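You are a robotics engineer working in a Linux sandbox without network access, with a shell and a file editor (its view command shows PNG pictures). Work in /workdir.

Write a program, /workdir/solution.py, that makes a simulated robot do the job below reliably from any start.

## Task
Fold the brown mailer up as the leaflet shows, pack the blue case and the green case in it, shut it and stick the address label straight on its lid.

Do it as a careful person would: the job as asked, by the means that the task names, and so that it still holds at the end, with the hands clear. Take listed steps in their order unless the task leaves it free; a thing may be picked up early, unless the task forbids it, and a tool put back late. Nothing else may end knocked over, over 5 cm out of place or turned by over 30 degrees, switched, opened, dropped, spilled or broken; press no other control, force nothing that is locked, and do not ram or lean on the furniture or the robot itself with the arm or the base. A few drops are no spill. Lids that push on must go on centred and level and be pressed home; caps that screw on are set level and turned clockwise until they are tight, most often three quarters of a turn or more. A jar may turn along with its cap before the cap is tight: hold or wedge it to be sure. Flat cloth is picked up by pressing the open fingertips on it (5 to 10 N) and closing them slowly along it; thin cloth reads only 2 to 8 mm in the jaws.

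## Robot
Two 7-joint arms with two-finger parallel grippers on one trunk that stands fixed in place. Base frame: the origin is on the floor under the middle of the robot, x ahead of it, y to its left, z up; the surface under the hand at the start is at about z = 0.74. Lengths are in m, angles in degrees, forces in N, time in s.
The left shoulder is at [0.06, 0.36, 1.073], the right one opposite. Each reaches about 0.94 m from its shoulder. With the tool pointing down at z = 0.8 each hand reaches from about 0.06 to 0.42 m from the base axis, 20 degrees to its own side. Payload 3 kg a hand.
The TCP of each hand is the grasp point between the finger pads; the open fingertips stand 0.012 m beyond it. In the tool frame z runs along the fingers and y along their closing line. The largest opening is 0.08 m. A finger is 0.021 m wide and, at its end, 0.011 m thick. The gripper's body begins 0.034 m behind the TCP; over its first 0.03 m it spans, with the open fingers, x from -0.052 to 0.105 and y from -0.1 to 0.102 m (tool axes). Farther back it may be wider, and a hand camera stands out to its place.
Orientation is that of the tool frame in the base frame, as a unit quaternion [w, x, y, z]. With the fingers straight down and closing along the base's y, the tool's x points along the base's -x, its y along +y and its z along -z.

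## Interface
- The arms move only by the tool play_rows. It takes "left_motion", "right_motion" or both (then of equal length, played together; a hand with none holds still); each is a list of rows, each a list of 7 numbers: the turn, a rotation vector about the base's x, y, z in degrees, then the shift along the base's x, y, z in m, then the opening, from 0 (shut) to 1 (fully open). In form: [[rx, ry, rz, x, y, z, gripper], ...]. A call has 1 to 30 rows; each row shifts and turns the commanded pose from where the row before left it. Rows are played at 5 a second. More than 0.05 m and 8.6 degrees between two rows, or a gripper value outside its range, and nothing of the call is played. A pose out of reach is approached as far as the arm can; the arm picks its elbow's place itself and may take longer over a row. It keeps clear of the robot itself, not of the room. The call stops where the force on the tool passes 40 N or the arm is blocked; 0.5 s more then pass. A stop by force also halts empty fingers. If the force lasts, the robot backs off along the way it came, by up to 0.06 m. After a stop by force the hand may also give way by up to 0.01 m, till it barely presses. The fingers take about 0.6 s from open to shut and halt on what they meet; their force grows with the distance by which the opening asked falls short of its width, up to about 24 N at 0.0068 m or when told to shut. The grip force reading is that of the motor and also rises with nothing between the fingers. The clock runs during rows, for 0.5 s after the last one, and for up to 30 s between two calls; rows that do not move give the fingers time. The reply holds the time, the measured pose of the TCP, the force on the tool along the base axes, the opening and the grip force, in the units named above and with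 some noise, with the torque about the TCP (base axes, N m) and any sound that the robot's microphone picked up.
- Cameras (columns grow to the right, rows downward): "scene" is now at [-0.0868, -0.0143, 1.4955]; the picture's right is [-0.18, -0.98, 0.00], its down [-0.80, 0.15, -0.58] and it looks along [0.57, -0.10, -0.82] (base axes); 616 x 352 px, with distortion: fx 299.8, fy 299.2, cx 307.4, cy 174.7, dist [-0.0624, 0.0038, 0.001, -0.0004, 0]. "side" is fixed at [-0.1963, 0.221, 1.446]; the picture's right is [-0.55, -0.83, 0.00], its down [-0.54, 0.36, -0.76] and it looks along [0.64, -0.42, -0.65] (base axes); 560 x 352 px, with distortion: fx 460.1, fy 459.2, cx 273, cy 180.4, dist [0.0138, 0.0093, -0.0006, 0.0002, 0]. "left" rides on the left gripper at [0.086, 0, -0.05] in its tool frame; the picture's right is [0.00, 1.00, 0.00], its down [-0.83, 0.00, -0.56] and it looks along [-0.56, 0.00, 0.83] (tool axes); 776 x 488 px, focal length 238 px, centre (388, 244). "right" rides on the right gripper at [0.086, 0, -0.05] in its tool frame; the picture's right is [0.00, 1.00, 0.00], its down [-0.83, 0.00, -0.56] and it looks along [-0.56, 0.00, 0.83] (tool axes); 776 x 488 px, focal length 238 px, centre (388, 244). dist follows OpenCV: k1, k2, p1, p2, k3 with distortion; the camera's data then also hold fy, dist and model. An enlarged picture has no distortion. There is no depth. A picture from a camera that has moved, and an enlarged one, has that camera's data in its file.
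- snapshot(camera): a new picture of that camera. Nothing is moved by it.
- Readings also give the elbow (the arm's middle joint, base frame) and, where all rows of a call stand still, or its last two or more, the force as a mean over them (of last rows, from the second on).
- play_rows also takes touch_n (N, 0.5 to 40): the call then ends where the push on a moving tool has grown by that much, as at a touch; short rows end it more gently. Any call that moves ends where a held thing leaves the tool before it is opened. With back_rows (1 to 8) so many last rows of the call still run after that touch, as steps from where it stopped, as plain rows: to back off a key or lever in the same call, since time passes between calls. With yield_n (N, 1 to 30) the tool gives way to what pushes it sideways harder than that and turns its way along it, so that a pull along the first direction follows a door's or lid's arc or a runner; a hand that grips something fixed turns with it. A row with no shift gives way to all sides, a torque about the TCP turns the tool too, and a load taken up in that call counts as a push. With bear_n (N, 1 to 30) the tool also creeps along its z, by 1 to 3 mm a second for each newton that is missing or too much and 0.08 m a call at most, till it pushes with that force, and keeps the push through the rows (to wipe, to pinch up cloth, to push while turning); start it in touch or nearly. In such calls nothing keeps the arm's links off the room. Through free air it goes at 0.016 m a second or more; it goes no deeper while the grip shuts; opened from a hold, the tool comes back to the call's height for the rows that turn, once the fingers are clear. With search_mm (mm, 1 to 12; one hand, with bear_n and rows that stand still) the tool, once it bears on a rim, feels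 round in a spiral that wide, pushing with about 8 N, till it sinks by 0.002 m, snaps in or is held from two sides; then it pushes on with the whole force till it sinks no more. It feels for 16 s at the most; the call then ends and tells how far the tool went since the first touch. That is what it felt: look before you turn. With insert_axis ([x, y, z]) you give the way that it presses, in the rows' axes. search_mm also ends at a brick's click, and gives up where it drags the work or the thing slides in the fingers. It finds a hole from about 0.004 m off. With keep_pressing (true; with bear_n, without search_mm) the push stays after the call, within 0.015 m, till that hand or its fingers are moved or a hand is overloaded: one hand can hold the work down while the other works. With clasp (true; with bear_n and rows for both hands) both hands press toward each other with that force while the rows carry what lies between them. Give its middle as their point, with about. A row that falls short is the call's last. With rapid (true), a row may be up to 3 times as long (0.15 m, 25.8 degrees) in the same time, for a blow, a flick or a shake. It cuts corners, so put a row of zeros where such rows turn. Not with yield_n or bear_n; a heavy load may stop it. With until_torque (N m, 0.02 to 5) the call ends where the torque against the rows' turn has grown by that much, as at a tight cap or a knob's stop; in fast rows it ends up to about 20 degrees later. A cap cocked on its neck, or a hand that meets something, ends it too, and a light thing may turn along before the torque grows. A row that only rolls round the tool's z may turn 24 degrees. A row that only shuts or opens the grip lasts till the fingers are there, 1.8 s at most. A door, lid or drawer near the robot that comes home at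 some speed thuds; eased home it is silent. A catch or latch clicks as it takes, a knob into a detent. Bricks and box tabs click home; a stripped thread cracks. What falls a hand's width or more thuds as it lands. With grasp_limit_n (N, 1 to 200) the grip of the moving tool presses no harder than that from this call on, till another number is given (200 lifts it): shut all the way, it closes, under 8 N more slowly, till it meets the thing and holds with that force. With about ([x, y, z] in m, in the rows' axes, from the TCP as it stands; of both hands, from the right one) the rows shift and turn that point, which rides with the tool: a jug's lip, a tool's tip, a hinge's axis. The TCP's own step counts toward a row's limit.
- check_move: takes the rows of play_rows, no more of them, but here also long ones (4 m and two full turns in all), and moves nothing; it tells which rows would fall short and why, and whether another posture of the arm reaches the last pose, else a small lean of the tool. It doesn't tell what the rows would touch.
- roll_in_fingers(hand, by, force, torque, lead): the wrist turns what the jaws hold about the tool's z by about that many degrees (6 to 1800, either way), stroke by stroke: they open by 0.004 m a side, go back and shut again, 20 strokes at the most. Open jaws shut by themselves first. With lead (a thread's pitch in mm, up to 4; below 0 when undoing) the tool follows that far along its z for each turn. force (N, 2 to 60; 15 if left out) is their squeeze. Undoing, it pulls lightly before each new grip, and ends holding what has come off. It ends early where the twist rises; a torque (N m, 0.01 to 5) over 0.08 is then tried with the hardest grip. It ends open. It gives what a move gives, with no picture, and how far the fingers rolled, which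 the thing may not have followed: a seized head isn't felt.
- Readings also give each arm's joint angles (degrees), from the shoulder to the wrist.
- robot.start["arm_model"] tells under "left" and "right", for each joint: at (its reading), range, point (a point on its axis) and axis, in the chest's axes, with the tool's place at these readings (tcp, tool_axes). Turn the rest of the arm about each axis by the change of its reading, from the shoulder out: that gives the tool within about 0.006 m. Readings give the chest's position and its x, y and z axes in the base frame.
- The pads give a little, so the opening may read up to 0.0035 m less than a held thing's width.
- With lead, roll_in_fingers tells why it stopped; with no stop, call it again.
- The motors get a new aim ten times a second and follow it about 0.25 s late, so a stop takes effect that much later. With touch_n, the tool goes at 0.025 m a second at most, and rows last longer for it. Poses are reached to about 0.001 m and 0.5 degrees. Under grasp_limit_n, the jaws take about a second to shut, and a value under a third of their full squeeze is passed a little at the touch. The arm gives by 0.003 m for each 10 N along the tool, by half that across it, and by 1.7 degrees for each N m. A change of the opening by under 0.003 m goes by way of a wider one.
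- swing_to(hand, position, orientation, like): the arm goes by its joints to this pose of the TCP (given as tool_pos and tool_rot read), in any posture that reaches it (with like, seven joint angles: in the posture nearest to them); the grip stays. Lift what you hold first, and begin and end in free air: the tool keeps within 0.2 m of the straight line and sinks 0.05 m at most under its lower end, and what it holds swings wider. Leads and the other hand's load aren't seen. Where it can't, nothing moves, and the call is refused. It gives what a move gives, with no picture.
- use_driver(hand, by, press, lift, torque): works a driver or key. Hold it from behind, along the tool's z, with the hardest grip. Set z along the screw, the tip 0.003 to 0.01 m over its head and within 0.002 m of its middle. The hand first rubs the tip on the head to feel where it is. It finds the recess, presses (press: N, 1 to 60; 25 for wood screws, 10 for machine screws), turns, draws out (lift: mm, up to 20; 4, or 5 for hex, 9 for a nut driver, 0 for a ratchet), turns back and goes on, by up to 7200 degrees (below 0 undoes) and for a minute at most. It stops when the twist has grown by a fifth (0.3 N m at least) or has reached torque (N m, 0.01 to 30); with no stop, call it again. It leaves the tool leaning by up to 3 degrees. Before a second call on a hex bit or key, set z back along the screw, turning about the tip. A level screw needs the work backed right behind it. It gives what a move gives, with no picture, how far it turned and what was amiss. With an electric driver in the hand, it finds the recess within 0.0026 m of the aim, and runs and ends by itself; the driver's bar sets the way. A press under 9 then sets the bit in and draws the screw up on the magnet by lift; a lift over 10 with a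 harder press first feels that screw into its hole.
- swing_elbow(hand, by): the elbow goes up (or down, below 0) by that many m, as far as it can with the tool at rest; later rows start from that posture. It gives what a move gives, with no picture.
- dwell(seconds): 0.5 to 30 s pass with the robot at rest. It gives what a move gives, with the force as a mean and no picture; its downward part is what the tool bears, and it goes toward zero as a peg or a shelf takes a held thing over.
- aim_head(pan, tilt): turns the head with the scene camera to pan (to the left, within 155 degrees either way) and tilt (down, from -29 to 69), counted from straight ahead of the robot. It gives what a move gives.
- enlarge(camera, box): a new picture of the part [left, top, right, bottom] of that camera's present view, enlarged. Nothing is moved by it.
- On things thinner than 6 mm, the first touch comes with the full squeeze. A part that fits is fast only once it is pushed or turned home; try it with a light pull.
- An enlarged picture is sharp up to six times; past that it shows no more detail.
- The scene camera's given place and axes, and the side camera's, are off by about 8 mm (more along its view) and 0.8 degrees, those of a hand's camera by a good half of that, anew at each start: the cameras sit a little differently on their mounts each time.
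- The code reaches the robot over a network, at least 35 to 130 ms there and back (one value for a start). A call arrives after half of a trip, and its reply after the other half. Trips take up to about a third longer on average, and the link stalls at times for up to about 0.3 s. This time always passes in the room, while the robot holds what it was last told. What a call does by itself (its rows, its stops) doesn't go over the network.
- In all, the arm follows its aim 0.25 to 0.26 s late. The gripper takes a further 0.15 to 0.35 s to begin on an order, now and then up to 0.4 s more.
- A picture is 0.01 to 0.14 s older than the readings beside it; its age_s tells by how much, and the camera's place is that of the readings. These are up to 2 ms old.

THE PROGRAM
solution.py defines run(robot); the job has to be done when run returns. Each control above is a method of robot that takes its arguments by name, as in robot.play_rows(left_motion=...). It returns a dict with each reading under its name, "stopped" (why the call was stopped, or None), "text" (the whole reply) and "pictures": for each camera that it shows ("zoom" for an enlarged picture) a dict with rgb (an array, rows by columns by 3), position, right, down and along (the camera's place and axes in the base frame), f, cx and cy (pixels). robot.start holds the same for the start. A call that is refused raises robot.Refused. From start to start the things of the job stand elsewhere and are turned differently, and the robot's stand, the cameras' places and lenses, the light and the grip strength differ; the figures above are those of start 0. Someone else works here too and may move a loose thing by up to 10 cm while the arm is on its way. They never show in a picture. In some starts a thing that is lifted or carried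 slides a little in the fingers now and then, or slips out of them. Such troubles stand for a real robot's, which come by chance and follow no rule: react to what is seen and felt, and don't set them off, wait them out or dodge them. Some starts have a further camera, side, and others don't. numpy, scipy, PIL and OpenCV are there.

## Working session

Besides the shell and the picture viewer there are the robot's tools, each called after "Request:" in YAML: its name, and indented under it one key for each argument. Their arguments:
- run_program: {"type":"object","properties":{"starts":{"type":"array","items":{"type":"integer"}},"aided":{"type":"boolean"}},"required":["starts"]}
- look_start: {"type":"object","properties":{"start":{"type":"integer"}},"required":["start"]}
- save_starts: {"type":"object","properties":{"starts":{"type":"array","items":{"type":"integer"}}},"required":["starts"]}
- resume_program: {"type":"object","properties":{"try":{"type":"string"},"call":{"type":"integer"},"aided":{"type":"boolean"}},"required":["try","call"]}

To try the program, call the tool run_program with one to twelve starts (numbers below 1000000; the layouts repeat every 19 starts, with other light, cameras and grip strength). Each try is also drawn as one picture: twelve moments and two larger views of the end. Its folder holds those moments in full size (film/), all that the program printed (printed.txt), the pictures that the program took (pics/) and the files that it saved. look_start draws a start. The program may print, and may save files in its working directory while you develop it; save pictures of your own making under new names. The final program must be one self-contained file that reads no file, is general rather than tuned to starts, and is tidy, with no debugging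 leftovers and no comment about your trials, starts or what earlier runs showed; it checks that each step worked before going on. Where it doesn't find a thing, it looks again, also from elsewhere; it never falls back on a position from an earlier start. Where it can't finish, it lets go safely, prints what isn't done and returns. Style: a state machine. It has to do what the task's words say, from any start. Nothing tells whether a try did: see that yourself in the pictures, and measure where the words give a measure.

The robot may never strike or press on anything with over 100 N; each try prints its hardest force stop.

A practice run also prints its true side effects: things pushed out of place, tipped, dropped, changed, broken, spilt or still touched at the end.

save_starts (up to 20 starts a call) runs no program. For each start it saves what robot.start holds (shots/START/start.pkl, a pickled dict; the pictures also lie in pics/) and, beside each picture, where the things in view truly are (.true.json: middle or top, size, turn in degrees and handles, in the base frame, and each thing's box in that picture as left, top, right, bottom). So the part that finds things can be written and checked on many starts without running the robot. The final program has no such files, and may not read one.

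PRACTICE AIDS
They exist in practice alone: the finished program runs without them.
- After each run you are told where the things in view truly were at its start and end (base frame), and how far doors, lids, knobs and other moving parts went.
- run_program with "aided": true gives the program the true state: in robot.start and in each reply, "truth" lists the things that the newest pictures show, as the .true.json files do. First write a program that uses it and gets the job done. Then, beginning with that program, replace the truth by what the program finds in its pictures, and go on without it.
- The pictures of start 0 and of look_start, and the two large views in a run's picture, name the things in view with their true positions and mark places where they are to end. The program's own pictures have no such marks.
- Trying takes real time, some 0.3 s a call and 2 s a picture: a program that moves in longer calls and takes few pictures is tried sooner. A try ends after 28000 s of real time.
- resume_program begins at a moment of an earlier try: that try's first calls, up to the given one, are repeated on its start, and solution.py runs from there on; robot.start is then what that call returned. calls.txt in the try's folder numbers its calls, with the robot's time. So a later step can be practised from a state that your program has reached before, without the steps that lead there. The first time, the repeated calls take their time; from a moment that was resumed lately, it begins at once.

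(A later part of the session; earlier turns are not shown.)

```bash
cd /workdir/dev; sed -n 318,334p fold.py; echo -----; cat mock.py; echo -----; cat t.py; echo ----; cat t9.py
```

```text
            return finger(*edge - 16 * vec(cos(inner), sin(inner)), width, lean)

        def cradle(part, width=42, off=0):
            """The fingers astride a flap that has sprung back from being rolled, that far on its way up."""
            outer, bend = self.side_angles()
            outer = np.interp(part, [0, 1], [np.clip(outer, 40, 84), 84])
            return behind(outer, np.interp(part, [0, 1], [min(bend, 182 - outer), 98]), width, np.interp(outer, [45, 85], [42, 25]), off)

        latched = {"outer wall": 90, "wall top": 95, "inner wall": 85}
        if sum(self.side_angles()) > 115:
            self.travel(cradle(0, 64, 15).raised(40), cradle(1), finger(44, 25, 32, 0))
            self.look()
            self.move(cradle(0, 64, 15).raised(40), cradle(0, 64, 15), cradle(0, 52, 3), *map(cradle, np.linspace(0, 1, 6)), step=7)
            self.foresee(latched)
        else:
            self.travel(finger(208, 80, 0, 8), finger(208, 13, 0, 8), behind(65, 78, 74, 26), finger(44, 25, 32, 0))
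            self.look()
-----
"""Offline mock: blank with plastic creases + two floating compliant hands, robot-like API."""
import numpy as np, mujoco, cv2, ast
from scipy.spatial.transform import Rotation as Rot
A=np.array
def arc(cx,cy,r,a0,a1,n=4): return [(cx+r*np.cos(a),cy+r*np.sin(a)) for a in np.radians(np.linspace(a0,a1,n))]
def rect(x0,x1,y0,y1): return [(x0,y0),(x1,y0),(x1,y1),(x0,y1)]
MU=[.85]
P={}  # name: parent, pivot, axis, polys, crease length
P['base']=(None,None,None,[rect(-74.5,74.5,-45.6,45.6)]+[[(s*x,y) for x,y in q] for s in(1,-1) for q in(rect(74.5,83.2,11,45.6),rect(74.5,83.2,-45.6,-11),rect(79.5,83.2,-11,11))],0)
P['fw']=('base',(0,-45.6),(-1,0),[rect(-80,-11,-103.5,-45.6),rect(11,80,-103.5,-45.6),rect(-11,11,-93,-45.6)],160)
P['bw']=('base',(0,45.6),(1,0),[rect(-80,80,45.6,103.6)],160)
P['lid']=('bw',(0,103.6),(1,0),[rect(-72,72,103.6,191.2)],144)
P['tuck']=('lid',(0,191.2),(1,0),[[(-67.5,191.2),(67.5,191.2)]+arc(47.5,222,20,0,90)+arc(-47.5,222,20,90,180)],135)
for s,n in((1,'r'),(-1,'l')):
    m=lambda q:[(s*x,y) for x,y in q]
    ear=[(80,49),(121,49),(121,86),(97,101.5),(80,101.5)]
    P[n+'fe']=('fw',(s*80,-75),(0,-s),[m([(x,-y) for x,y in ear])],52)
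    P[n+'be']=('bw',(s*80,75),(0,-s),[m(ear)],52)
    P[n+'ow']=('base',(s*83.2,0),(0,-s),[m(rect(83.2,141.3,-46.5,46.5))],91)
    P[n+'wt']=(n+'ow',(s*141.3,0),(0,-s),[m(rect(141.3,148,-42.5,42.5))],85)
    P[n+'iw']=(n+'wt',(s*148,0),(0,-s),[m([(148,-42.3),(204.5,-39.5),(204.5,39.5),(148,42.3)]),m(rect(204.5,207.5,-9,9))],85)
    P[n+'w']=('lid',(s*72,145),(0,-s),[m([(72,106),(88,111),(103,121),(114,132),(121,143),(121,167),(72,184)])],78)
FULL={'fw':'front wall','bw':'back wall','lid':'lid','tuck':'tuck flap'}
for n,w in(('r','right'),('l','left')): FULL.update({n+'fe':w+' front ear',n+'be':w+' back ear',n+'ow':w+' outer wall',n+'wt':w+' wall top',n+'iw':w+' inner wall',n+'w':w+' lid wing'})
SETX=[0,14,21,31,40,58,88,113,132,141,147,180,400]; SETY=[0,0,4,10,15.5,27,44.5,59,72,78,83,104,320]
MX=[0,6,12,21,40,88,147,400]; MY=[0,.042,.065,.095,.135,.185,.23,.26]
def vs(v): return ' '.join('%.6f'%x for x in np.ravel(v))
def build(c,yaw,edge,cases):
    meshes=[]
    def mesh(v): meshes.append('<mesh name="m%d" vertex="%s"/>'%(len(meshes),vs(A(v)/1000))); return 'm%d'%(len(meshes)-1)
    def panel(n):
        par,piv,ax,polys,L=P[n]
        s='<body name="%s" %s>'%(n,'pos="%f %f 0.7415" euler="0 0 %f"'%(c[0],c[1],yaw) if par is None else '')
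        s+='<joint type="free" damping="0.00002"/>' if par is None else '<joint name="%s" pos="%s" axis="%s" armature="0.00001" damping="%f" range="-170 178"/>'%(n,vs(A([*piv,0])/1000),vs([*ax,0]),L*1e-5)
        for i,q in enumerate(polys): s+='<geom name="%s.%d" type="mesh" mesh="%s" density="150" friction="0.45" rgba=".8 .6 .38 1"/>'%(n,i,mesh([(x,y,z) for x,y in q for z in(-1.5,1.5)]))
        if n=='base': s+='<site name="rslot" pos=".0765 0 0" size=".001"/><site name="lslot" pos="-.0765 0 0" size=".001"/>'
        if n[1:]=='iw': s+='<site name="%s" pos="%f 0 0" size=".001"/>'%(n,.206 if n[0]=='r' else -.206)
        return s+''.join(panel(k) for k in P if P[k][0]==n)+'</body>'
    def hand(h,y):
        g=lambda n,v,col,mu=MU[0]:'<body gravcomp="1"><geom name="%s.%s" type="mesh" mesh="%s" mass=".001" priority="1" friction="%f .004" condim="4" rgba="%s 1" contype="%d" conaffinity="%d"/></body>'%(h,n,mesh(v),mu,col,2 if h=='left' else 4,5 if h=='left' else 3)
        box=lambda x,y,z:[(a,b,c_) for a in x for b in y for c_ in z]
        s='<body name="%s" pos="0.45 %f 1.02" quat="0 0 1 0" gravcomp="1"><joint type="free"/><inertial pos="0 0 0" mass="3" diaginertia=".03 .03 .03"/>'%(h,y)
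        s+=g('body',[(a*t,b*w,z) for t,w,z in((14,98,-34),(20,102,-40),(23,102,-60),(27,100,-85),(27,80,-110)) for a in(1,-1) for b in(1,-1)],'.9 .9 .9',.6)
        s+=g('block',box((-52,-20),(-13,13),(-46,-83)),'.6 .6 .9',.6)
        Rc=Rot.from_euler('y',-34,degrees=True).as_matrix()
        s+=g('cam',A(box((-12.5,12.5),(-12.5,12.5),(-12.5,12.5)))@Rc.T+[95,0,-67],'.9 .3 .3',.6)
        s+=g('stick',[(x,b,z+d) for x,z in((30,-97),(85,-72)) for b in(-6,6) for d in(-5,5)],'.5 .3 .3',.6)
        s+=g('link7',[(x,y_,z) for x,y_ in arc(0,0,45,0,330,12) for z in(-110,-260)],'.8 .8 .8',.6)
        for k in(1,-1):
            s+='<body name="%s%d" gravcomp="1"><joint name="%s%d" type="slide" axis="0 %d 0" range="0 .04" damping="60" armature=".5"/><inertial pos="0 0 0" mass=".05" diaginertia="1e-5 1e-5 1e-5"/>'%(h,k,h,k,k)
            s+=g('fin%d'%k,[(a*t,k*y_,z) for t,ys,z in((8.75,(1.2,11),12),(10.5,(1.5,25),-23),(10.5,(1.5,26),-36)) for a in(1,-1) for y_ in ys],'.35 .35 .35')
            s+=g('pad%d'%k,box((-8.5,8.5),(0,8*k),(-6,11.2)),'.15 .15 .15')+'</body>'
        return s+'</body>'
    body=panel('base')+hand('left',.25)+hand('right',-.3)
    for i,(x,y,z,a) in enumerate(cases): body+='<body name="case%d" pos="%f %f %f" euler="0 0 %f"><freejoint/><geom name="case%d." type="box" size=".049 .026 .008" mass=".05" friction=".45" rgba="%s 1"/></body>'%(i,x,y,z,a,i,('.2 .3 .9','.2 .8 .4')[i])
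    ex=''.join('<exclude body1="%s1" body2="%s-1"/>'%(h,h) for h in('left','right'))+'<exclude body1="row" body2="riw"/><exclude body1="low" body2="liw"/>'*0
    eq=''.join('<joint joint1="%s1" joint2="%s-1" solref=".004 1" solimp=".999 .9999 .001"/>'%(h,h) for h in('left','right'))
    eq+=''.join('<connect site1="%siw" site2="%sslot" active="false" solref=".01 1"/>'%(n,n) for n in 'rl')
    return mujoco.MjModel.from_xml_string('''<mujoco><option timestep="0.002" integrator="implicitfast" cone="elliptic" impratio="100"/>
<default><geom solref=".005 1" solimp=".98 .995 .001"/></default><asset>%s</asset><worldbody>
<geom name="table." type="box" size=".4 .9 .02" pos="%f 0 .72" priority="1" friction=".3" rgba=".55 .62 .66 1"/>%s</worldbody><contact>%s</contact><equality>%s</equality></mujoco>'''%(''.join(meshes),edge+.4,body,ex,eq))
class Mock:
    class Refused(Exception): pass
    def __init__(s,c=(.5,0),yaw=-90,edge=.35,cases=(),law='plateau',seed=0,sets=None,gain=1,dahl=1.,now=None):
        s.m=m=build(c,yaw,edge,cases); s.d=d=mujoco.MjData(m); s.rng=np.random.default_rng(seed); s.law=law; s.nc=len(cases)
        s.J=[n for n in P if n!='base']; s.jid=A([m.joint(n).id for n in s.J]); s.qa=m.jnt_qposadr[s.jid]; s.L=A([P[n][4] for n in s.J])/160*gain
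        s.peak=np.zeros(len(s.J))+14.; s.rest=np.zeros(len(s.J)); s.latch={'r':False,'l':False}
        for n,v in (sets or {}).items():
            i=s.J.index(n); s.rest[i]=v; s.peak[i]=max(14,np.interp(abs(v),SETY[1:],SETX[1:])); d.qpos[s.qa[i]]=np.radians(v)
        for n,v in (now or {}).items(): d.qpos[s.qa[s.J.index(n)]]=np.radians(v)
        s.dahl=np.sign(s.rest)*dahl; s.th=np.degrees(d.qpos[s.qa])
        s.H={}
        for h in('left','right'):
            b=m.body(h); da=m.jnt_dofadr[b.jntadr[0]]; m.dof_damping[da:da+3]=170; m.dof_damping[da+3:da+6]=2
            f=[m.joint(h+k).id for k in('1','-1')]; d.qpos[m.jnt_qposadr[f]]=.04
            s.H[h]=dict(b=b.id,da=da,qa=m.jnt_qposadr[b.jntadr[0]],fq=m.jnt_qposadr[f],fd=m.jnt_dofadr[f],g=1.,lim=24.,keep=False,F=np.zeros(3),T=np.zeros(3),gf=0,off=np.zeros(3))
        for h,H in s.H.items(): H['p'],H['R']=s.pose(h); H['ap'],H['aR']=s.pose(h)
        s.frames=[]; s.film=0; s.touch={}; s.sounds=[]; s.hi=np.zeros(len(s.J)); s.view=dict(); s.maxF=0
        s.step(.3); s.start=s.reply(None); s.start['arm_model']=ast.literal_eval(open('/workdir/runs/002_start4/printed.txt').read().split('\n')[1]); s.start['pictures']={}
    def pose(s,h): b=s.H[h]['b']; return s.d.xpos[b].copy(),s.d.xmat[b].reshape(3,3).copy()
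    def creases(s):
        th=np.degrees(s.d.qpos[s.qa]); s.hi=np.maximum(s.hi,th)
        s.peak=np.maximum(s.peak,abs(th)); e=s.peak-np.interp(s.peak,SETX,SETY)
        s.rest=np.clip(s.rest,th-e,th+e)
        band=.5+.1*abs(s.rest); s.dahl=np.clip(s.dahl-(th-s.th)/2.5,-1,1); s.th=th
        k=np.interp(s.peak,MX,MY)/(e+2*band)
        s.m.jnt_stiffness[s.jid]=k*s.L*57.3; s.m.qpos_spring[s.qa]=np.radians(s.rest+band*(s.dahl-np.sign(s.rest)))
        for i,n in enumerate('rl'):
            if not s.latch[n] and th[s.J.index(n+'iw')]>50 and np.linalg.norm(s.d.site_xpos[s.m.site(n+'iw').id]-s.d.site_xpos[s.m.site(n+'slot').id])<.003: s.latch[n]=True; s.sounds.append('a click'); s.d.eq_active[2+i]=1
    def step(s,T,fn=None):
        m,d=s.m,s.d; n=max(1,int(round(T/.008))); e=np.zeros(3); q=np.zeros(4); q2=np.zeros(4)
        for i in range(n):
            if fn: fn((i+1)/n)
            for h,H in s.H.items():
                p,R=s.pose(h); H['ap']+=(H['p']-H['ap'])*.06; mujoco.mju_mat2Quat(q,(H['R']@H['aR'].T).ravel()); mujoco.mju_quat2Vel(e,q,1)
                mujoco.mju_axisAngle2Quat(q2,e/(np.linalg.norm(e)+1e-12),np.linalg.norm(e)*.06); M=np.zeros(9); mujoco.mju_quat2Mat(M,q2); H['aR']=M.reshape(3,3)@H['aR']
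                mujoco.mju_mat2Quat(q,(H['aR']@R.T).ravel()); mujoco.mju_quat2Vel(e,q,1)
                F=2600*(H['ap']+H['off']-p); Tq=34*e; d.xfrc_applied[H['b']]=[*F,*Tq]; v=d.qvel[H['da']:H['da']+6]
                H['F']=H['F']*.8+.2*(170*v[:3]-F); H['T']=H['T']*.8+.2*(2*R@v[3:]-Tq)
                w=d.qpos[H['fq']].sum(); H['gf']=np.clip((H['g']*.08-w)*3500,-H['lim'],24); d.qfrc_applied[H['fd']]=H['gf']; m.dof_damping[H['fd']]=300
            s.creases()
            mujoco.mj_step(m,d,4)
            if i%5==0:
                f=np.zeros(6)
                for j in range(d.ncon):
                    a,b=sorted([m.geom(int(g)).name for g in d.contact[j].geom],key=lambda x:not x.startswith(('left','right')))
                    if a.startswith(('left','right')):
                        mujoco.mj_contactForce(m,d,j,f); k=a[0].upper()+a.split('.')[1][:3]+'-'+(b if b.startswith(('left','right')) else b.split('.')[0]); s.touch[k]=max(s.touch.get(k,0),f[0])
            if s.film and d.time>=s.nextf: s.nextf+=s.film; s.shot()
    def ang(s): return dict(zip(s.J,np.degrees(s.d.qpos[s.qa])))
    def truth(s):
        b=s.m.body('base').id; R=s.d.xmat[b].reshape(3,3)
        T=[dict(name='brown mailer',centre=s.d.xpos[b].tolist(),yaw=np.degrees(np.arctan2(R[1,0],R[0,0])),tilt=np.degrees(np.arccos(min(1,R[2,2]))),exact=True)]
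        for i in range(s.nc):
            b=s.m.body('case%d'%i).id; R=s.d.xmat[b].reshape(3,3); T.append(dict(name='case',centre=s.d.xpos[b].tolist(),yaw=np.degrees(np.arctan2(R[1,0],R[0,0]))))
        return T+[dict(name='brown mailer '+FULL[n],now=a) for n,a in s.ang().items()]
    def reply(s,stopped):
        r=dict(clock=round(s.d.time,1),stopped=stopped,text='\n'.join('sound: '+x for x in s.sounds),truth=s.truth(),pictures={}); s.sounds=[]
        r['chest position']=[0,0,1.0723]; r['chest axes']=np.eye(3).tolist()
        for h,H in s.H.items():
            p,R=s.pose(h); q=Rot.from_matrix(R).as_quat()
            r.update({h+'_tool_pos':p-H['off'],h+'_tool_rot':[q[3],*q[:3]],h+'_force':H['F'].copy(),h+'_ft_torque':H['T'].copy(),h+'_gripper_width':s.d.qpos[H['fq']].sum(),h+'_gripper_force':abs(H['gf']),h+'_joint angles':H.get('q',[-30,0,0,120,0,50,0])})
        return r
    def reset(s,h): H=s.H[h]; H['p'],H['R']=s.pose(h); H['p']=H['p']-H['off']; H['keep']=False
    def play_rows(s,left_motion=None,right_motion=None,touch_n=None,bear_n=None,keep_pressing=False,grasp_limit_n=None,rapid=False,insert_axis=None):
        rows={h:A(v,float) for h,v in(('left',left_motion),('right',right_motion)) if v is not None}; N=len(next(iter(rows.values()))); assert N<=30; stop=None
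        for h,v in rows.items():
            assert (np.linalg.norm(v[:,:3],axis=1)<=8.6).all() and (np.linalg.norm(v[:,3:6],axis=1)<=.05).all() and (v[:,6]>=0).all() and (v[:,6]<=1).all()
            if s.H[h]['keep']: s.reset(h)
            if grasp_limit_n: s.H[h]['lim']=min(24,grasp_limit_n)
        F0={h:s.H[h]['F'].copy() for h in rows}
        for i in range(N):
            T=max(.2,max(np.linalg.norm(v[i,3:6]) for v in rows.values())/.025) if touch_n else .2
            for h,v in rows.items():
                if not v[i,:6].any() and abs(v[i,6]-s.H[h]['g'])>.04: T=max(T,.9)
            n=int(round(T/.04))
            for k in range(n):
                for h,v in rows.items():
                    H=s.H[h]; H['p']=H['p']+v[i,3:6]/n; H['R']=Rot.from_rotvec(v[i,:3]/n,degrees=True).as_matrix()@H['R']; H['g']=v[i,6]
                    if bear_n: z=H['R'][:,2] if insert_axis is None else A(insert_axis); H['p']=H['p']+z*(.016 if -H['F']@z<.4 and not v[i,:6].any() else np.clip((bear_n+H['F']@z)*.001,-.02,.02))*.04
                    if touch_n and np.linalg.norm(H['F']-F0[h])>touch_n: stop='touch'
                for H in s.H.values():
                    s.maxF=max(s.maxF,np.linalg.norm(H['F']))
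                    if np.linalg.norm(H['F'])>40: stop='force'
                if stop: break
                s.step(.04)
            if stop: break
        if stop:
            for h in s.H:
                if stop=='force' or not s.H[h]['keep']: s.reset(h)
        s.step(.5); r=s.reply(stop)
        if bear_n:
            for h in rows:
                if keep_pressing: s.H[h]['keep']=True
        return r
    def dwell(s,seconds): s.step(seconds); return s.reply(None)
    def swing_to(s,hand,position,orientation,like=None):
        H=s.H[hand]; H['q']=like; s.d.qpos[H['qa']:H['qa']+7]=[*position,*orientation]; mujoco.mj_forward(s.m,s.d); H['p'],H['R']=s.pose(hand); H['ap'],H['aR']=s.pose(hand); H['keep']=False; s.step(.1); return s.reply(None)
    def snapshot(s,camera): return dict(truth=s.truth(),pictures={},text='',stopped=None)
    enlarge=lambda s,camera,box:s.snapshot(camera)
    def log(s,t=''):
        a=s.ang(); T=s.truth()[0]
        print('%-10s t=%.0f'%(t,s.d.time),' '.join('%s=%.0f%s'%(n,a[n],'(%.0f)'%h if h>a[n]+6 else '') for n,h in zip(s.J,s.hi) if abs(a[n])>1.5 or h>8),'| at %.1f %.1f z%.1f yaw%.1f tilt%.0f'%(*(A(T['centre'])*1000-[500,0,741.5]),T['yaw']+90,T['tilt']),'latch' *sum(s.latch.values()),'|',' '.join('%s:%.0f'%kv for kv in s.touch.items() if kv[1]>.15))
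        s.touch={}; s.hi=np.degrees(s.d.qpos[s.qa])
    def roll(s,dt,**view): s.film=dt; s.nextf=s.d.time; s.view=view
    def shot(s,**kw):
        v=dict(az=-25,el=25,at=(.52,0,.81),size=.42,W=300,Hh=230); v.update(s.view); v.update(kw); W,Hh=v['W'],v['Hh']
        az,el=np.radians([v['az'],v['el']]); f=A([np.cos(el)*np.cos(az),-np.cos(el)*np.sin(az),-np.sin(el)]); r=np.cross(f,[0,0,1]); r/=np.linalg.norm(r); dn=np.cross(f,r); D=1.5
        u,w=np.meshgrid((np.arange(W)-W/2)/W*v['size']/D,(np.arange(Hh)-Hh/2)/W*v['size']/D); V=(f+u[...,None]*r+w[...,None]*dn).reshape(-1,3); V/=np.linalg.norm(V,axis=1)[:,None]
        g=np.zeros(len(V),np.int32); dist=np.zeros(len(V)); nr=np.zeros(len(V)*3)
        mujoco.mj_multiRay(s.m,s.d,A(v['at'])-D*f,V.ravel(),None,1,-1,g,dist,nr,len(V),5)
        sh=.45+.55*abs(nr.reshape(-1,3)@A([-.5,.3,.81])); im=(s.m.geom_rgba[g,2::-1]*sh[:,None]*255*(g>=0)[:,None]).reshape(Hh,W,3); bid=s.m.geom_bodyid[g].reshape(Hh,W)
        im[1:][bid[1:]!=bid[:-1]]*=.4; im[:,1:][bid[:,1:]!=bid[:,:-1]]*=.4; im=im.astype('u1').copy(); cv2.putText(im,'%.1f'%s.d.time,(2,12),0,.45,(0,255,255),1); s.frames.append(im)
    def save(s,cols=5,path='/tmp/m.png'):
        F=s.frames+[s.frames[0]*0]*(-len(s.frames)%cols); cv2.imwrite(path,np.vstack([np.hstack(F[i:i+cols]) for i in range(0,len(F),cols)]))
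if __name__=='__main__':
    import time
    t=time.time(); r=Mock(sets=dict(fw=80,bw=80,rfe=90,rbe=90,riw=20)); r.step(1); print(time.time()-t); r.log(); t=time.time(); r.shot(size=.8); r.shot(az=60); print(time.time()-t); r.save(2)
-----
"""harness: exec library + mock"""
import sys,io,contextlib,re; sys.path.insert(0,'/workdir/dev')
from mock import Mock,FULL
for f in('core.py','kin.py','shape.py','fold.py'): exec(compile(open('/workdir/dev/'+f).read(),f,'exec'))
np.set_printoptions(precision=1,suppress=True,linewidth=200)
class MockEyes:
    def __init__(s,r,err): s.r=r; s.err=err; s.check_mailer()
    def check_mailer(s):
        t=s.r.truth()[0]; S=Site(vec(*t['centre'][:2],.74),t['yaw']); s.site=Site(S.point((*s.err[:2],0)),S.yaw+s.err[2]); s.angles={FULL[k]:v for k,v in s.r.ang().items()}
    def foresee(s,*g): pass
    def foresee_move(s,*a): pass
    def label_place(s): return Site(s.site.point((19,0,0)),s.site.yaw)
    def slopes(s): return s.angles['back wall'],s.angles['back wall']+s.angles['lid']
    def case(s,i): t=s.r.truth()[1+i]; return Site(vec(*t['centre'][:2],.74),t['yaw'])
def simple_swing(self,hand,pose,*later): self.swing_to(hand,pose,np.zeros(7))
Hands.swing=simple_swing; REC=[]
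_play=Hands.play; VERB=[0]
def play(self,paths,*a,**k):
    f=sys._getframe(1)
    while f.f_code.co_name in('move','move_both','bear','play','carry'): f=f.f_back
    for h,p in paths.items(): REC.extend((h,f.f_code.co_name,x,None) for x in p)
    out=_play(self,paths,*a,**k)
    if VERB[0] and f.f_code.co_name not in('travel','fly_over','hold','land','let_go'): self.robot.log('%s:%d w%.1f'%(f.f_code.co_name[:9],f.f_lineno,self.width(next(iter(paths)))))
    return out
Hands.play=play
def setup(err=(0,0,0),**kw):
    r=Mock(c=(.5,0),yaw=-90,edge=.2,**kw); H=Hands(r); E=MockEyes(r,err); G.r=r; G.E=E; return r,Worker(H,E,'left'),Worker(H,E,'right')
class G: pass
def par(f,jobs):
    import multiprocessing as mp
    global _w
    def _w(j):
        o=io.StringIO()
        with contextlib.redirect_stdout(o):
            try: f(*j)
            except Trouble as e: print('TROUBLE',e); G.r.log('x')
        return '%s\n%s'%(j,o.getvalue())
    with mp.Pool(2) as p:
        for s in p.imap(_w,jobs): print(s,end='',flush=True)
def boxed(err=(0,0,0),packed=False,cases=(),now={},**sets):
    S=dict(fw=76,bw=76,lid=12,tuck=-8,rfe=88,lfe=88,rbe=88,lbe=88,row=47,low=47,rwt=47,lwt=47,riw=58,liw=58); S.update(sets)
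    r,L,R=setup(err,sets=S,now={**dict(fw=89,bw=89,row=89.5,low=89.5,rwt=90,lwt=90,riw=90.5,liw=90.5),**now},cases=[(.504,0,.7512,-90),(.504,0,.7674,-90)] if packed else cases)
    log=r.log
    def short(t):
        o=io.StringIO()
        with contextlib.redirect_stdout(o): log(t)
        print(re.sub(r' ([lr]([fb]e|ow|wt|iw))=\S+|latch','',o.getvalue()),end='')
    r.log=short; return r,L,R
----
from t import *
import mock,t
def nudge(bw,lid,tuck,N=106,dahl=-1):
    t.NUDGED=N
    r,L,R=setup((0,0,0),sets=dict(fw=86,bw=85,lid=lid,tuck=tuck,rfe=92,rbe=92),now=dict(bw=bw),dahl=dahl)
    with contextlib.redirect_stdout(io.StringIO()): L.hold('flap')
    r.log('held'); G.E.check_mailer(); R.nudge_back_wall(); r.step(1); r.log('end')
def ear(err,mu,bw,end):
    mock.MU[0]=mu
    r,L,R=setup(err,sets=dict(fw=86,bw=bw+3,lid=4,rfe=92 if end>0 else -13,rbe=-13,lbe=-13,lfe=-13),dahl=0)
    with contextlib.redirect_stdout(io.StringIO()): L.hold('flap'); r.log('held')
    R.fold_ear(end); r.step(1); r.log('end')
def tuck(N):
    r,L,R=setup((0,0,0),sets=dict(fw=36))
    L.hold('lid'); r.log('held'); R.raise_flap(TUCK_FLAP,N); r.step(1); r.log('end')
if __name__=='__main__': par(eval(sys.argv[1]),eval(sys.argv[2]))
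```

```bash
cd /workdir/dev; cat sec.sh sum.sh; ls /workdir/data/067 | head -20; for d in /workdir/data/067/*; do echo $(basename $d) $(awk '/^=====/{on=($2=="LEFT_FLAP"); if(on) printf "| "} on&&/PEEK/{s=$0} on&&/^PRINT LEFT_FLAP/{sub(/.*PEEK #[0-9]* /,"",s); sub(/ at .*/,"",s); gsub(/(bw|lid|tuck|row|rwt|riw)=[^ ]* ?/,"",s); printf "%s ", s}' $d/log.txt); done
```

```text
#!/bin/bash
# sec.sh run start STATE nth : one section of a log
awk -v s="===== $3 " -v n="${4:-1}" 'index($0,"=====")==1{on=0; if(index($0,s)==1){c++; if(c==n||n==0) on=1}} on' /workdir/runs/$1_start$2/log.txt | grep -v -E "STALE|^PRINT [A-Z_]+ t" | sed 's/<[a-z_]*:[0-9]*//; s/ stale:.*//; s/; the commanded pose.*//; s/(the readings are from after the stop)//' | cut -c1-${5:-200}
#!/bin/bash
r=$1; shift; for k in "$@"; do echo "== $k"; grep -E "PRINT|PEEK|walls" /workdir/runs/${r}_start$k/log.txt | grep -v -E "^PRINT (SURVEY|Not done|CLEAR)" | sed 's/^PRINT //; s/; the commanded pose.*//; s/(the readings are from after the stop)//; s/^Trouble [^:]*:/  !/; s/hand was stopped: stopped in//; s/the force on the tool passed its limit at//' | cut -c1-${W:-150}; done
067_start11
067_start12
067_start13
067_start14
067_start16
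067_start19
067_start2
067_start23
067_start25
067_start28
067_start5
067_start8
067_start11 | lwt=-0.7 low=0.7 liw=-0.8 | lwt=-0.5 low=0.7 liw=-0.4 | lwt=-0.4 liw=-0.3 low=0.8 | liw=15.6 lwt=48.0 low=0.7
067_start12 | lwt=-0.4 low=0.8 liw=-0.3 | liw=15.4 lwt=42.0 low=3.3
067_start13 | lwt=-0.1 low=0.0 liw=0.0 | lwt=-0.7 low=0.6 liw=-0.6 | lwt=-0.4 low=0.7 liw=-0.2 | liw=15.3 lwt=48.3 low=0.5
067_start14 | lwt=-0.2 low=0.5 liw=-0.1 | lwt=-0.0 low=0.5 liw=-1.1 | lwt=0.3 low=0.1 liw=-0.6 | lwt=0.2 low=0.2 liw=-0.8 | lwt=0.2 low=0.7 liw=-1.1 | lwt=0.7 low=-0.0 liw=-0.5
067_start16 | lwt=-0.1 low=0.3 liw=0.0 | lwt=-0.6 low=0.6 liw=-0.7 | lwt=-0.6 low=0.8 liw=-0.5 | lwt=-0.5 low=0.5 liw=-0.5 | lwt=-0.7 low=0.7 liw=-0.8 | lwt=-0.4 low=0.6 liw=-0.4
067_start19 | lwt=-0.2 low=0.1 liw=-0.1 | lwt=-0.7 low=0.6 liw=-0.7 | lwt=-0.5 low=0.6 liw=-0.4 | lwt=-0.2 low=0.1 liw=-0.1 | lwt=-0.7 low=0.8 liw=-0.6 | lwt=0.1 low=-0.0 liw=0.2
067_start2 | lwt=-0.6 low=0.6 liw=-0.7 | lwt=-0.8 low=0.8 liw=-0.8 | lwt=-0.4 low=0.3 liw=-0.3 | lwt=-0.3 low=0.4 liw=-0.3 | lwt=-0.8 low=0.8 liw=-0.9 | lwt=-0.7 low=0.8 liw=-0.9
067_start23 | liw=0.1 lwt=-0.1 low=0.0 | lwt=-0.4 low=0.9 liw=-0.2 | liw=16.0 lwt=39.0 low=4.7
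067_start25 | lwt=-0.5 low=0.7 liw=-0.5 | lwt=-0.5 low=0.9 liw=-0.8 | lwt=-0.5 low=0.9 liw=-0.8 | lwt=2.3 low=-0.0 liw=0.2 | liw=17.0 lwt=43.6 low=3.1
067_start28 | lwt=-0.4 low=0.9 liw=-0.6 | lwt=-0.6 low=0.8 liw=-0.8 | lwt=-0.5 low=0.7 liw=-0.8 | lwt=-0.5 low=0.6 liw=-0.7 | lwt=-0.6 low=0.8 liw=-1.1 | lwt=0.3 low=-0.0 liw=-0.0
067_start5 | lwt=-0.6 low=0.6 liw=-0.7 | lwt=-0.5 low=0.5 liw=-0.5 | lwt=-0.4 low=0.3 liw=-0.2 | lwt=-0.7 low=0.9 liw=-0.6 | lwt=-0.6 low=0.9 liw=-0.8 | lwt=-0.3 low=0.6 liw=-0.5
067_start8 | lwt=-0.4 low=0.4 liw=-0.4 | lwt=-0.7 low=0.9 liw=-0.5 | lwt=1.6 liw=-0.5 low=-0.0 | liw=16.5 lwt=46.4 low=1.1
```

```bash
cd /workdir/dev; grep -n -A14 "def raise_tuck" old66/job.py; grep -n -A8 "def lifter" old66/job.py; diff <(sed -n '/def raise_flap/,/def pinch_tuck/p' old66/fold.py) <(sed -n '/def raise_flap/,/def pinch_tuck/p' fold.py); diff old66/shape.py shape.py; ./sec.sh 067 13 TUCK_FLAP 0 170 | cut -c1-170 | tail -48
```

```text
243:    def raise_tuck(self):
244-        """A flap that slips off the pad keeps a slight bend, which gives the pad a better hold the next time."""
245-        for newtons in self.by_attempt((5, 6.5), (4, 8)):
246-            self.lifter().raise_flap(TUCK_FLAP, newtons)
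247-            self.eyes.check_mailer()
248-            if self.eyes.angles["tuck flap"] > 22:
249-                return
250-        raise Trouble("the tuck flap did not stay up")
251-
252-    def stand_back_wall(self):
253-        self.steady(self.right)
254-        if self.eyes.angles["back wall"] < 50:
255-            if self.eyes.angles["tuck flap"] < 16:
256-                return State.TUCK_FLAP
257-            self.right.draw_back_wall()
228:    def lifter(self):
229-        """The hand that has room to raise the front wall and the tuck; the other one pins the base down."""
230-        lifter, holder = (self.left, self.right) if self.bench.walls.origin[0] < 0.4 else (self.right, self.left)
231-        if not holder.holding:
232-            lifter.rest()
233-        holder.hold("base")
234-        return lifter
235-
236-    def raise_front(self):
1c1
<     def raise_flap(self, flap, newtons):
---
>     def raise_flap(self, flap, newtons, lift):
20,21c20,21
<         if support > 2:
<             self.bear(4)
---
>         for seating in (9, 2.5) if support > 2 else ():
>             self.bear(seating, rest=4)
29c29
<         for slope, angles in ((0, (0.5, 1.2, 2.2, 3.5, 5, 7, 9, 11, 13, 16, 19, 22, 25, 28)), (30, range(31, 47, 3)), (50, range(49, 65, 3))):
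---
>         for slope, angles in lift:
37c37
< TUCK_FLAP = Flap(vec(32, TUCK_Y, 0), BACK, TUCK, {"tuck flap": 38, "lid": 0, "back wall": 0})
---
> TUCK_FLAP = Flap(vec(37, TUCK_Y, 0), BACK, TUCK, {"tuck flap": 38, "lid": 0, "back wall": 0})
309 t404 hold:1079 L p[-77 50 33.2] F[0 0 0] w76.2
310 t405 land:1055 L p[-76 51 21.4] F[ 0 -1  0] w76.2
311 t407 bear:993 L p[-77 50 18.8] F[-1  0  4] w76.2
312 t408 bear:993 L p[-77 50 18.6] F[-1 -3 10] w76.2
313 t410 bear:993 L p[-76 50 18.4] F[-3 -7 23] w76.2
314 t412 rise:1016 R p[251 -70 282.1] F[ 0  0 -1] w59.8
315 t415 swing:237 R p[38 220 251.9] F[0 0 0] w59.8 q[  7  35  14  80  -7  70 -66]
316 t417 approach:1036 R p[37 221 60.2] F[0 1 0] w59.8
   look 39 #319 m0.98 cpu0.2 @512 -93 -92.7 fw=43
320 t418 raise_flap:1117 R p[36 221 32.6] F[-1  0  1] w59.8
321 t420 land:1055 R p[36 220 17.0] F[0 1 0] w59.8
322 t422 bear:993 R p[37 220 14.5] F[ 1 -1  3] w60.0
323 t423 raise_flap:1121 R p[36 220 14.7] F[ 0 -2  2] w60.0
324 t425 bear:993 R p[37 214 16.0] F[2 2 1] w60.1
325 t427 bear:993 R p[36 212 15.0] F[-1  3  0] w60.3
326 t429 bear:993 R p[36 212 15.0] F[-1  4  0] w60.3
327 t431 bear:993 R p[36 213 14.6] F[2 0 9] w59.8
328 t432 bear:993 R p[36 212 14.9] F[0 3 3] w60.4
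329 t434 bear:993 R p[36 212 14.9] F[1 5 4] w60.4
330 t438 raise_flap:1138 R p[39 212 37.4] F[1 5 0] w60.8
  PEEK #331 tuck=2.9 low=0.2 lid=8.1 bw=-0.0 lwt=0.2 liw=-0.0 at [ 1.2 -0.8  2. ] -0.3
332 t440 raise_flap:1138 R p[39 207 53.8] F[3 9 1] w60.9
  PEEK #333 tuck=7.5 low=0.2 lid=13.5 bw=-0.0 lwt=0.2 liw=-0.0 at [ 1.2 -0.8  1. ] -0.3
334 t442 raise_flap:1138 R p[40 199 69.2] F[ 2 13  4] w61.3
  PEEK #335 tuck=11.8 low=0.2 bw=-0.0 lwt=0.2 lid=19.0 liw=-0.0 at [ 1.2 -0.8  1. ] -1.3
336 t443 raise_flap:1143 R p[37 177 70.3] F[-1  0  1] w59.9
337 t444 raise_flap:1144 R p[37 209 88.4] F[ 0  0 -1] w59.9
   look 40 #340 m0.97/0.97 cpu0.4 @510 -92 -93.6 fw=43 tuck=6 TRUE e[-1.7 -0.9  0.4]
341 t446 approach:1036 R p[38 218 58.8] F[-2  0  0] w59.9
   look 41 #344 m0.98 cpu0.2 @511 -92 -93.4 fw=43 tuck=5 TRUE e[-1.7 -0.2  0.6]
345 t448 raise_flap:1117 R p[38 219 30.5] F[0 0 0] w59.9
346 t450 land:1055 R p[37 219 16.9] F[0 1 0] w59.9
347 t452 bear:993 R p[38 220 14.4] F[ 1 -2  4] w59.7
348 t453 raise_flap:1121 R p[38 220 14.5] F[0 1 2] w60.0
349 t455 bear:993 R p[36 215 14.4] F[1 1 2] w60.2
350 t457 bear:993 R p[37 213 15.2] F[0 3 1] w60.3
351 t458 bear:993 R p[37 214 14.8] F[3 0 9] w60.0
352 t460 bear:993 R p[37 214 15.1] F[0 1 4] w60.1
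353 t462 bear:993 R p[38 213 15.1] F[-1  6  2] w60.5
354 t465 raise_flap:1138 R p[38 209 38.5] F[1 6 0] w60.8
  PEEK #355 tuck=10.9 low=0.2 lid=8.8 bw=-0.0 lwt=0.2 liw=-0.0 at [1.7 0.2 2. ] -0.6
356 t467 raise_flap:1138 R p[38 203 55.0] F[2 9 2] w60.8
  PEEK #357 tuck=17.5 low=0.2 lid=13.1 bw=-0.0 lwt=0.2 liw=-0.0 at [1.7 0.2 1. ] -0.6
358 t469 raise_flap:1138 R p[40 192 65.6] F[1 6 3] w60.9
  PEEK #359 tuck=40.5 low=0.2 lid=11.1 bw=-0.0 lwt=0.2 liw=-0.0 at [ 1.7 -0.8  1. ] -0.6
360 t471 raise_flap:1143 R p[38 174 68.9] F[1 3 2] w60.7
361 t472 raise_flap:1144 R p[36 204 85.1] F[0 1 0] w60.0
   look 42 #364 m0.96 cpu0.2 @511 -92 -93.6 fw=43 lid=3 tuck=33 TRUE e[-2.  -0.6  0.4]
```

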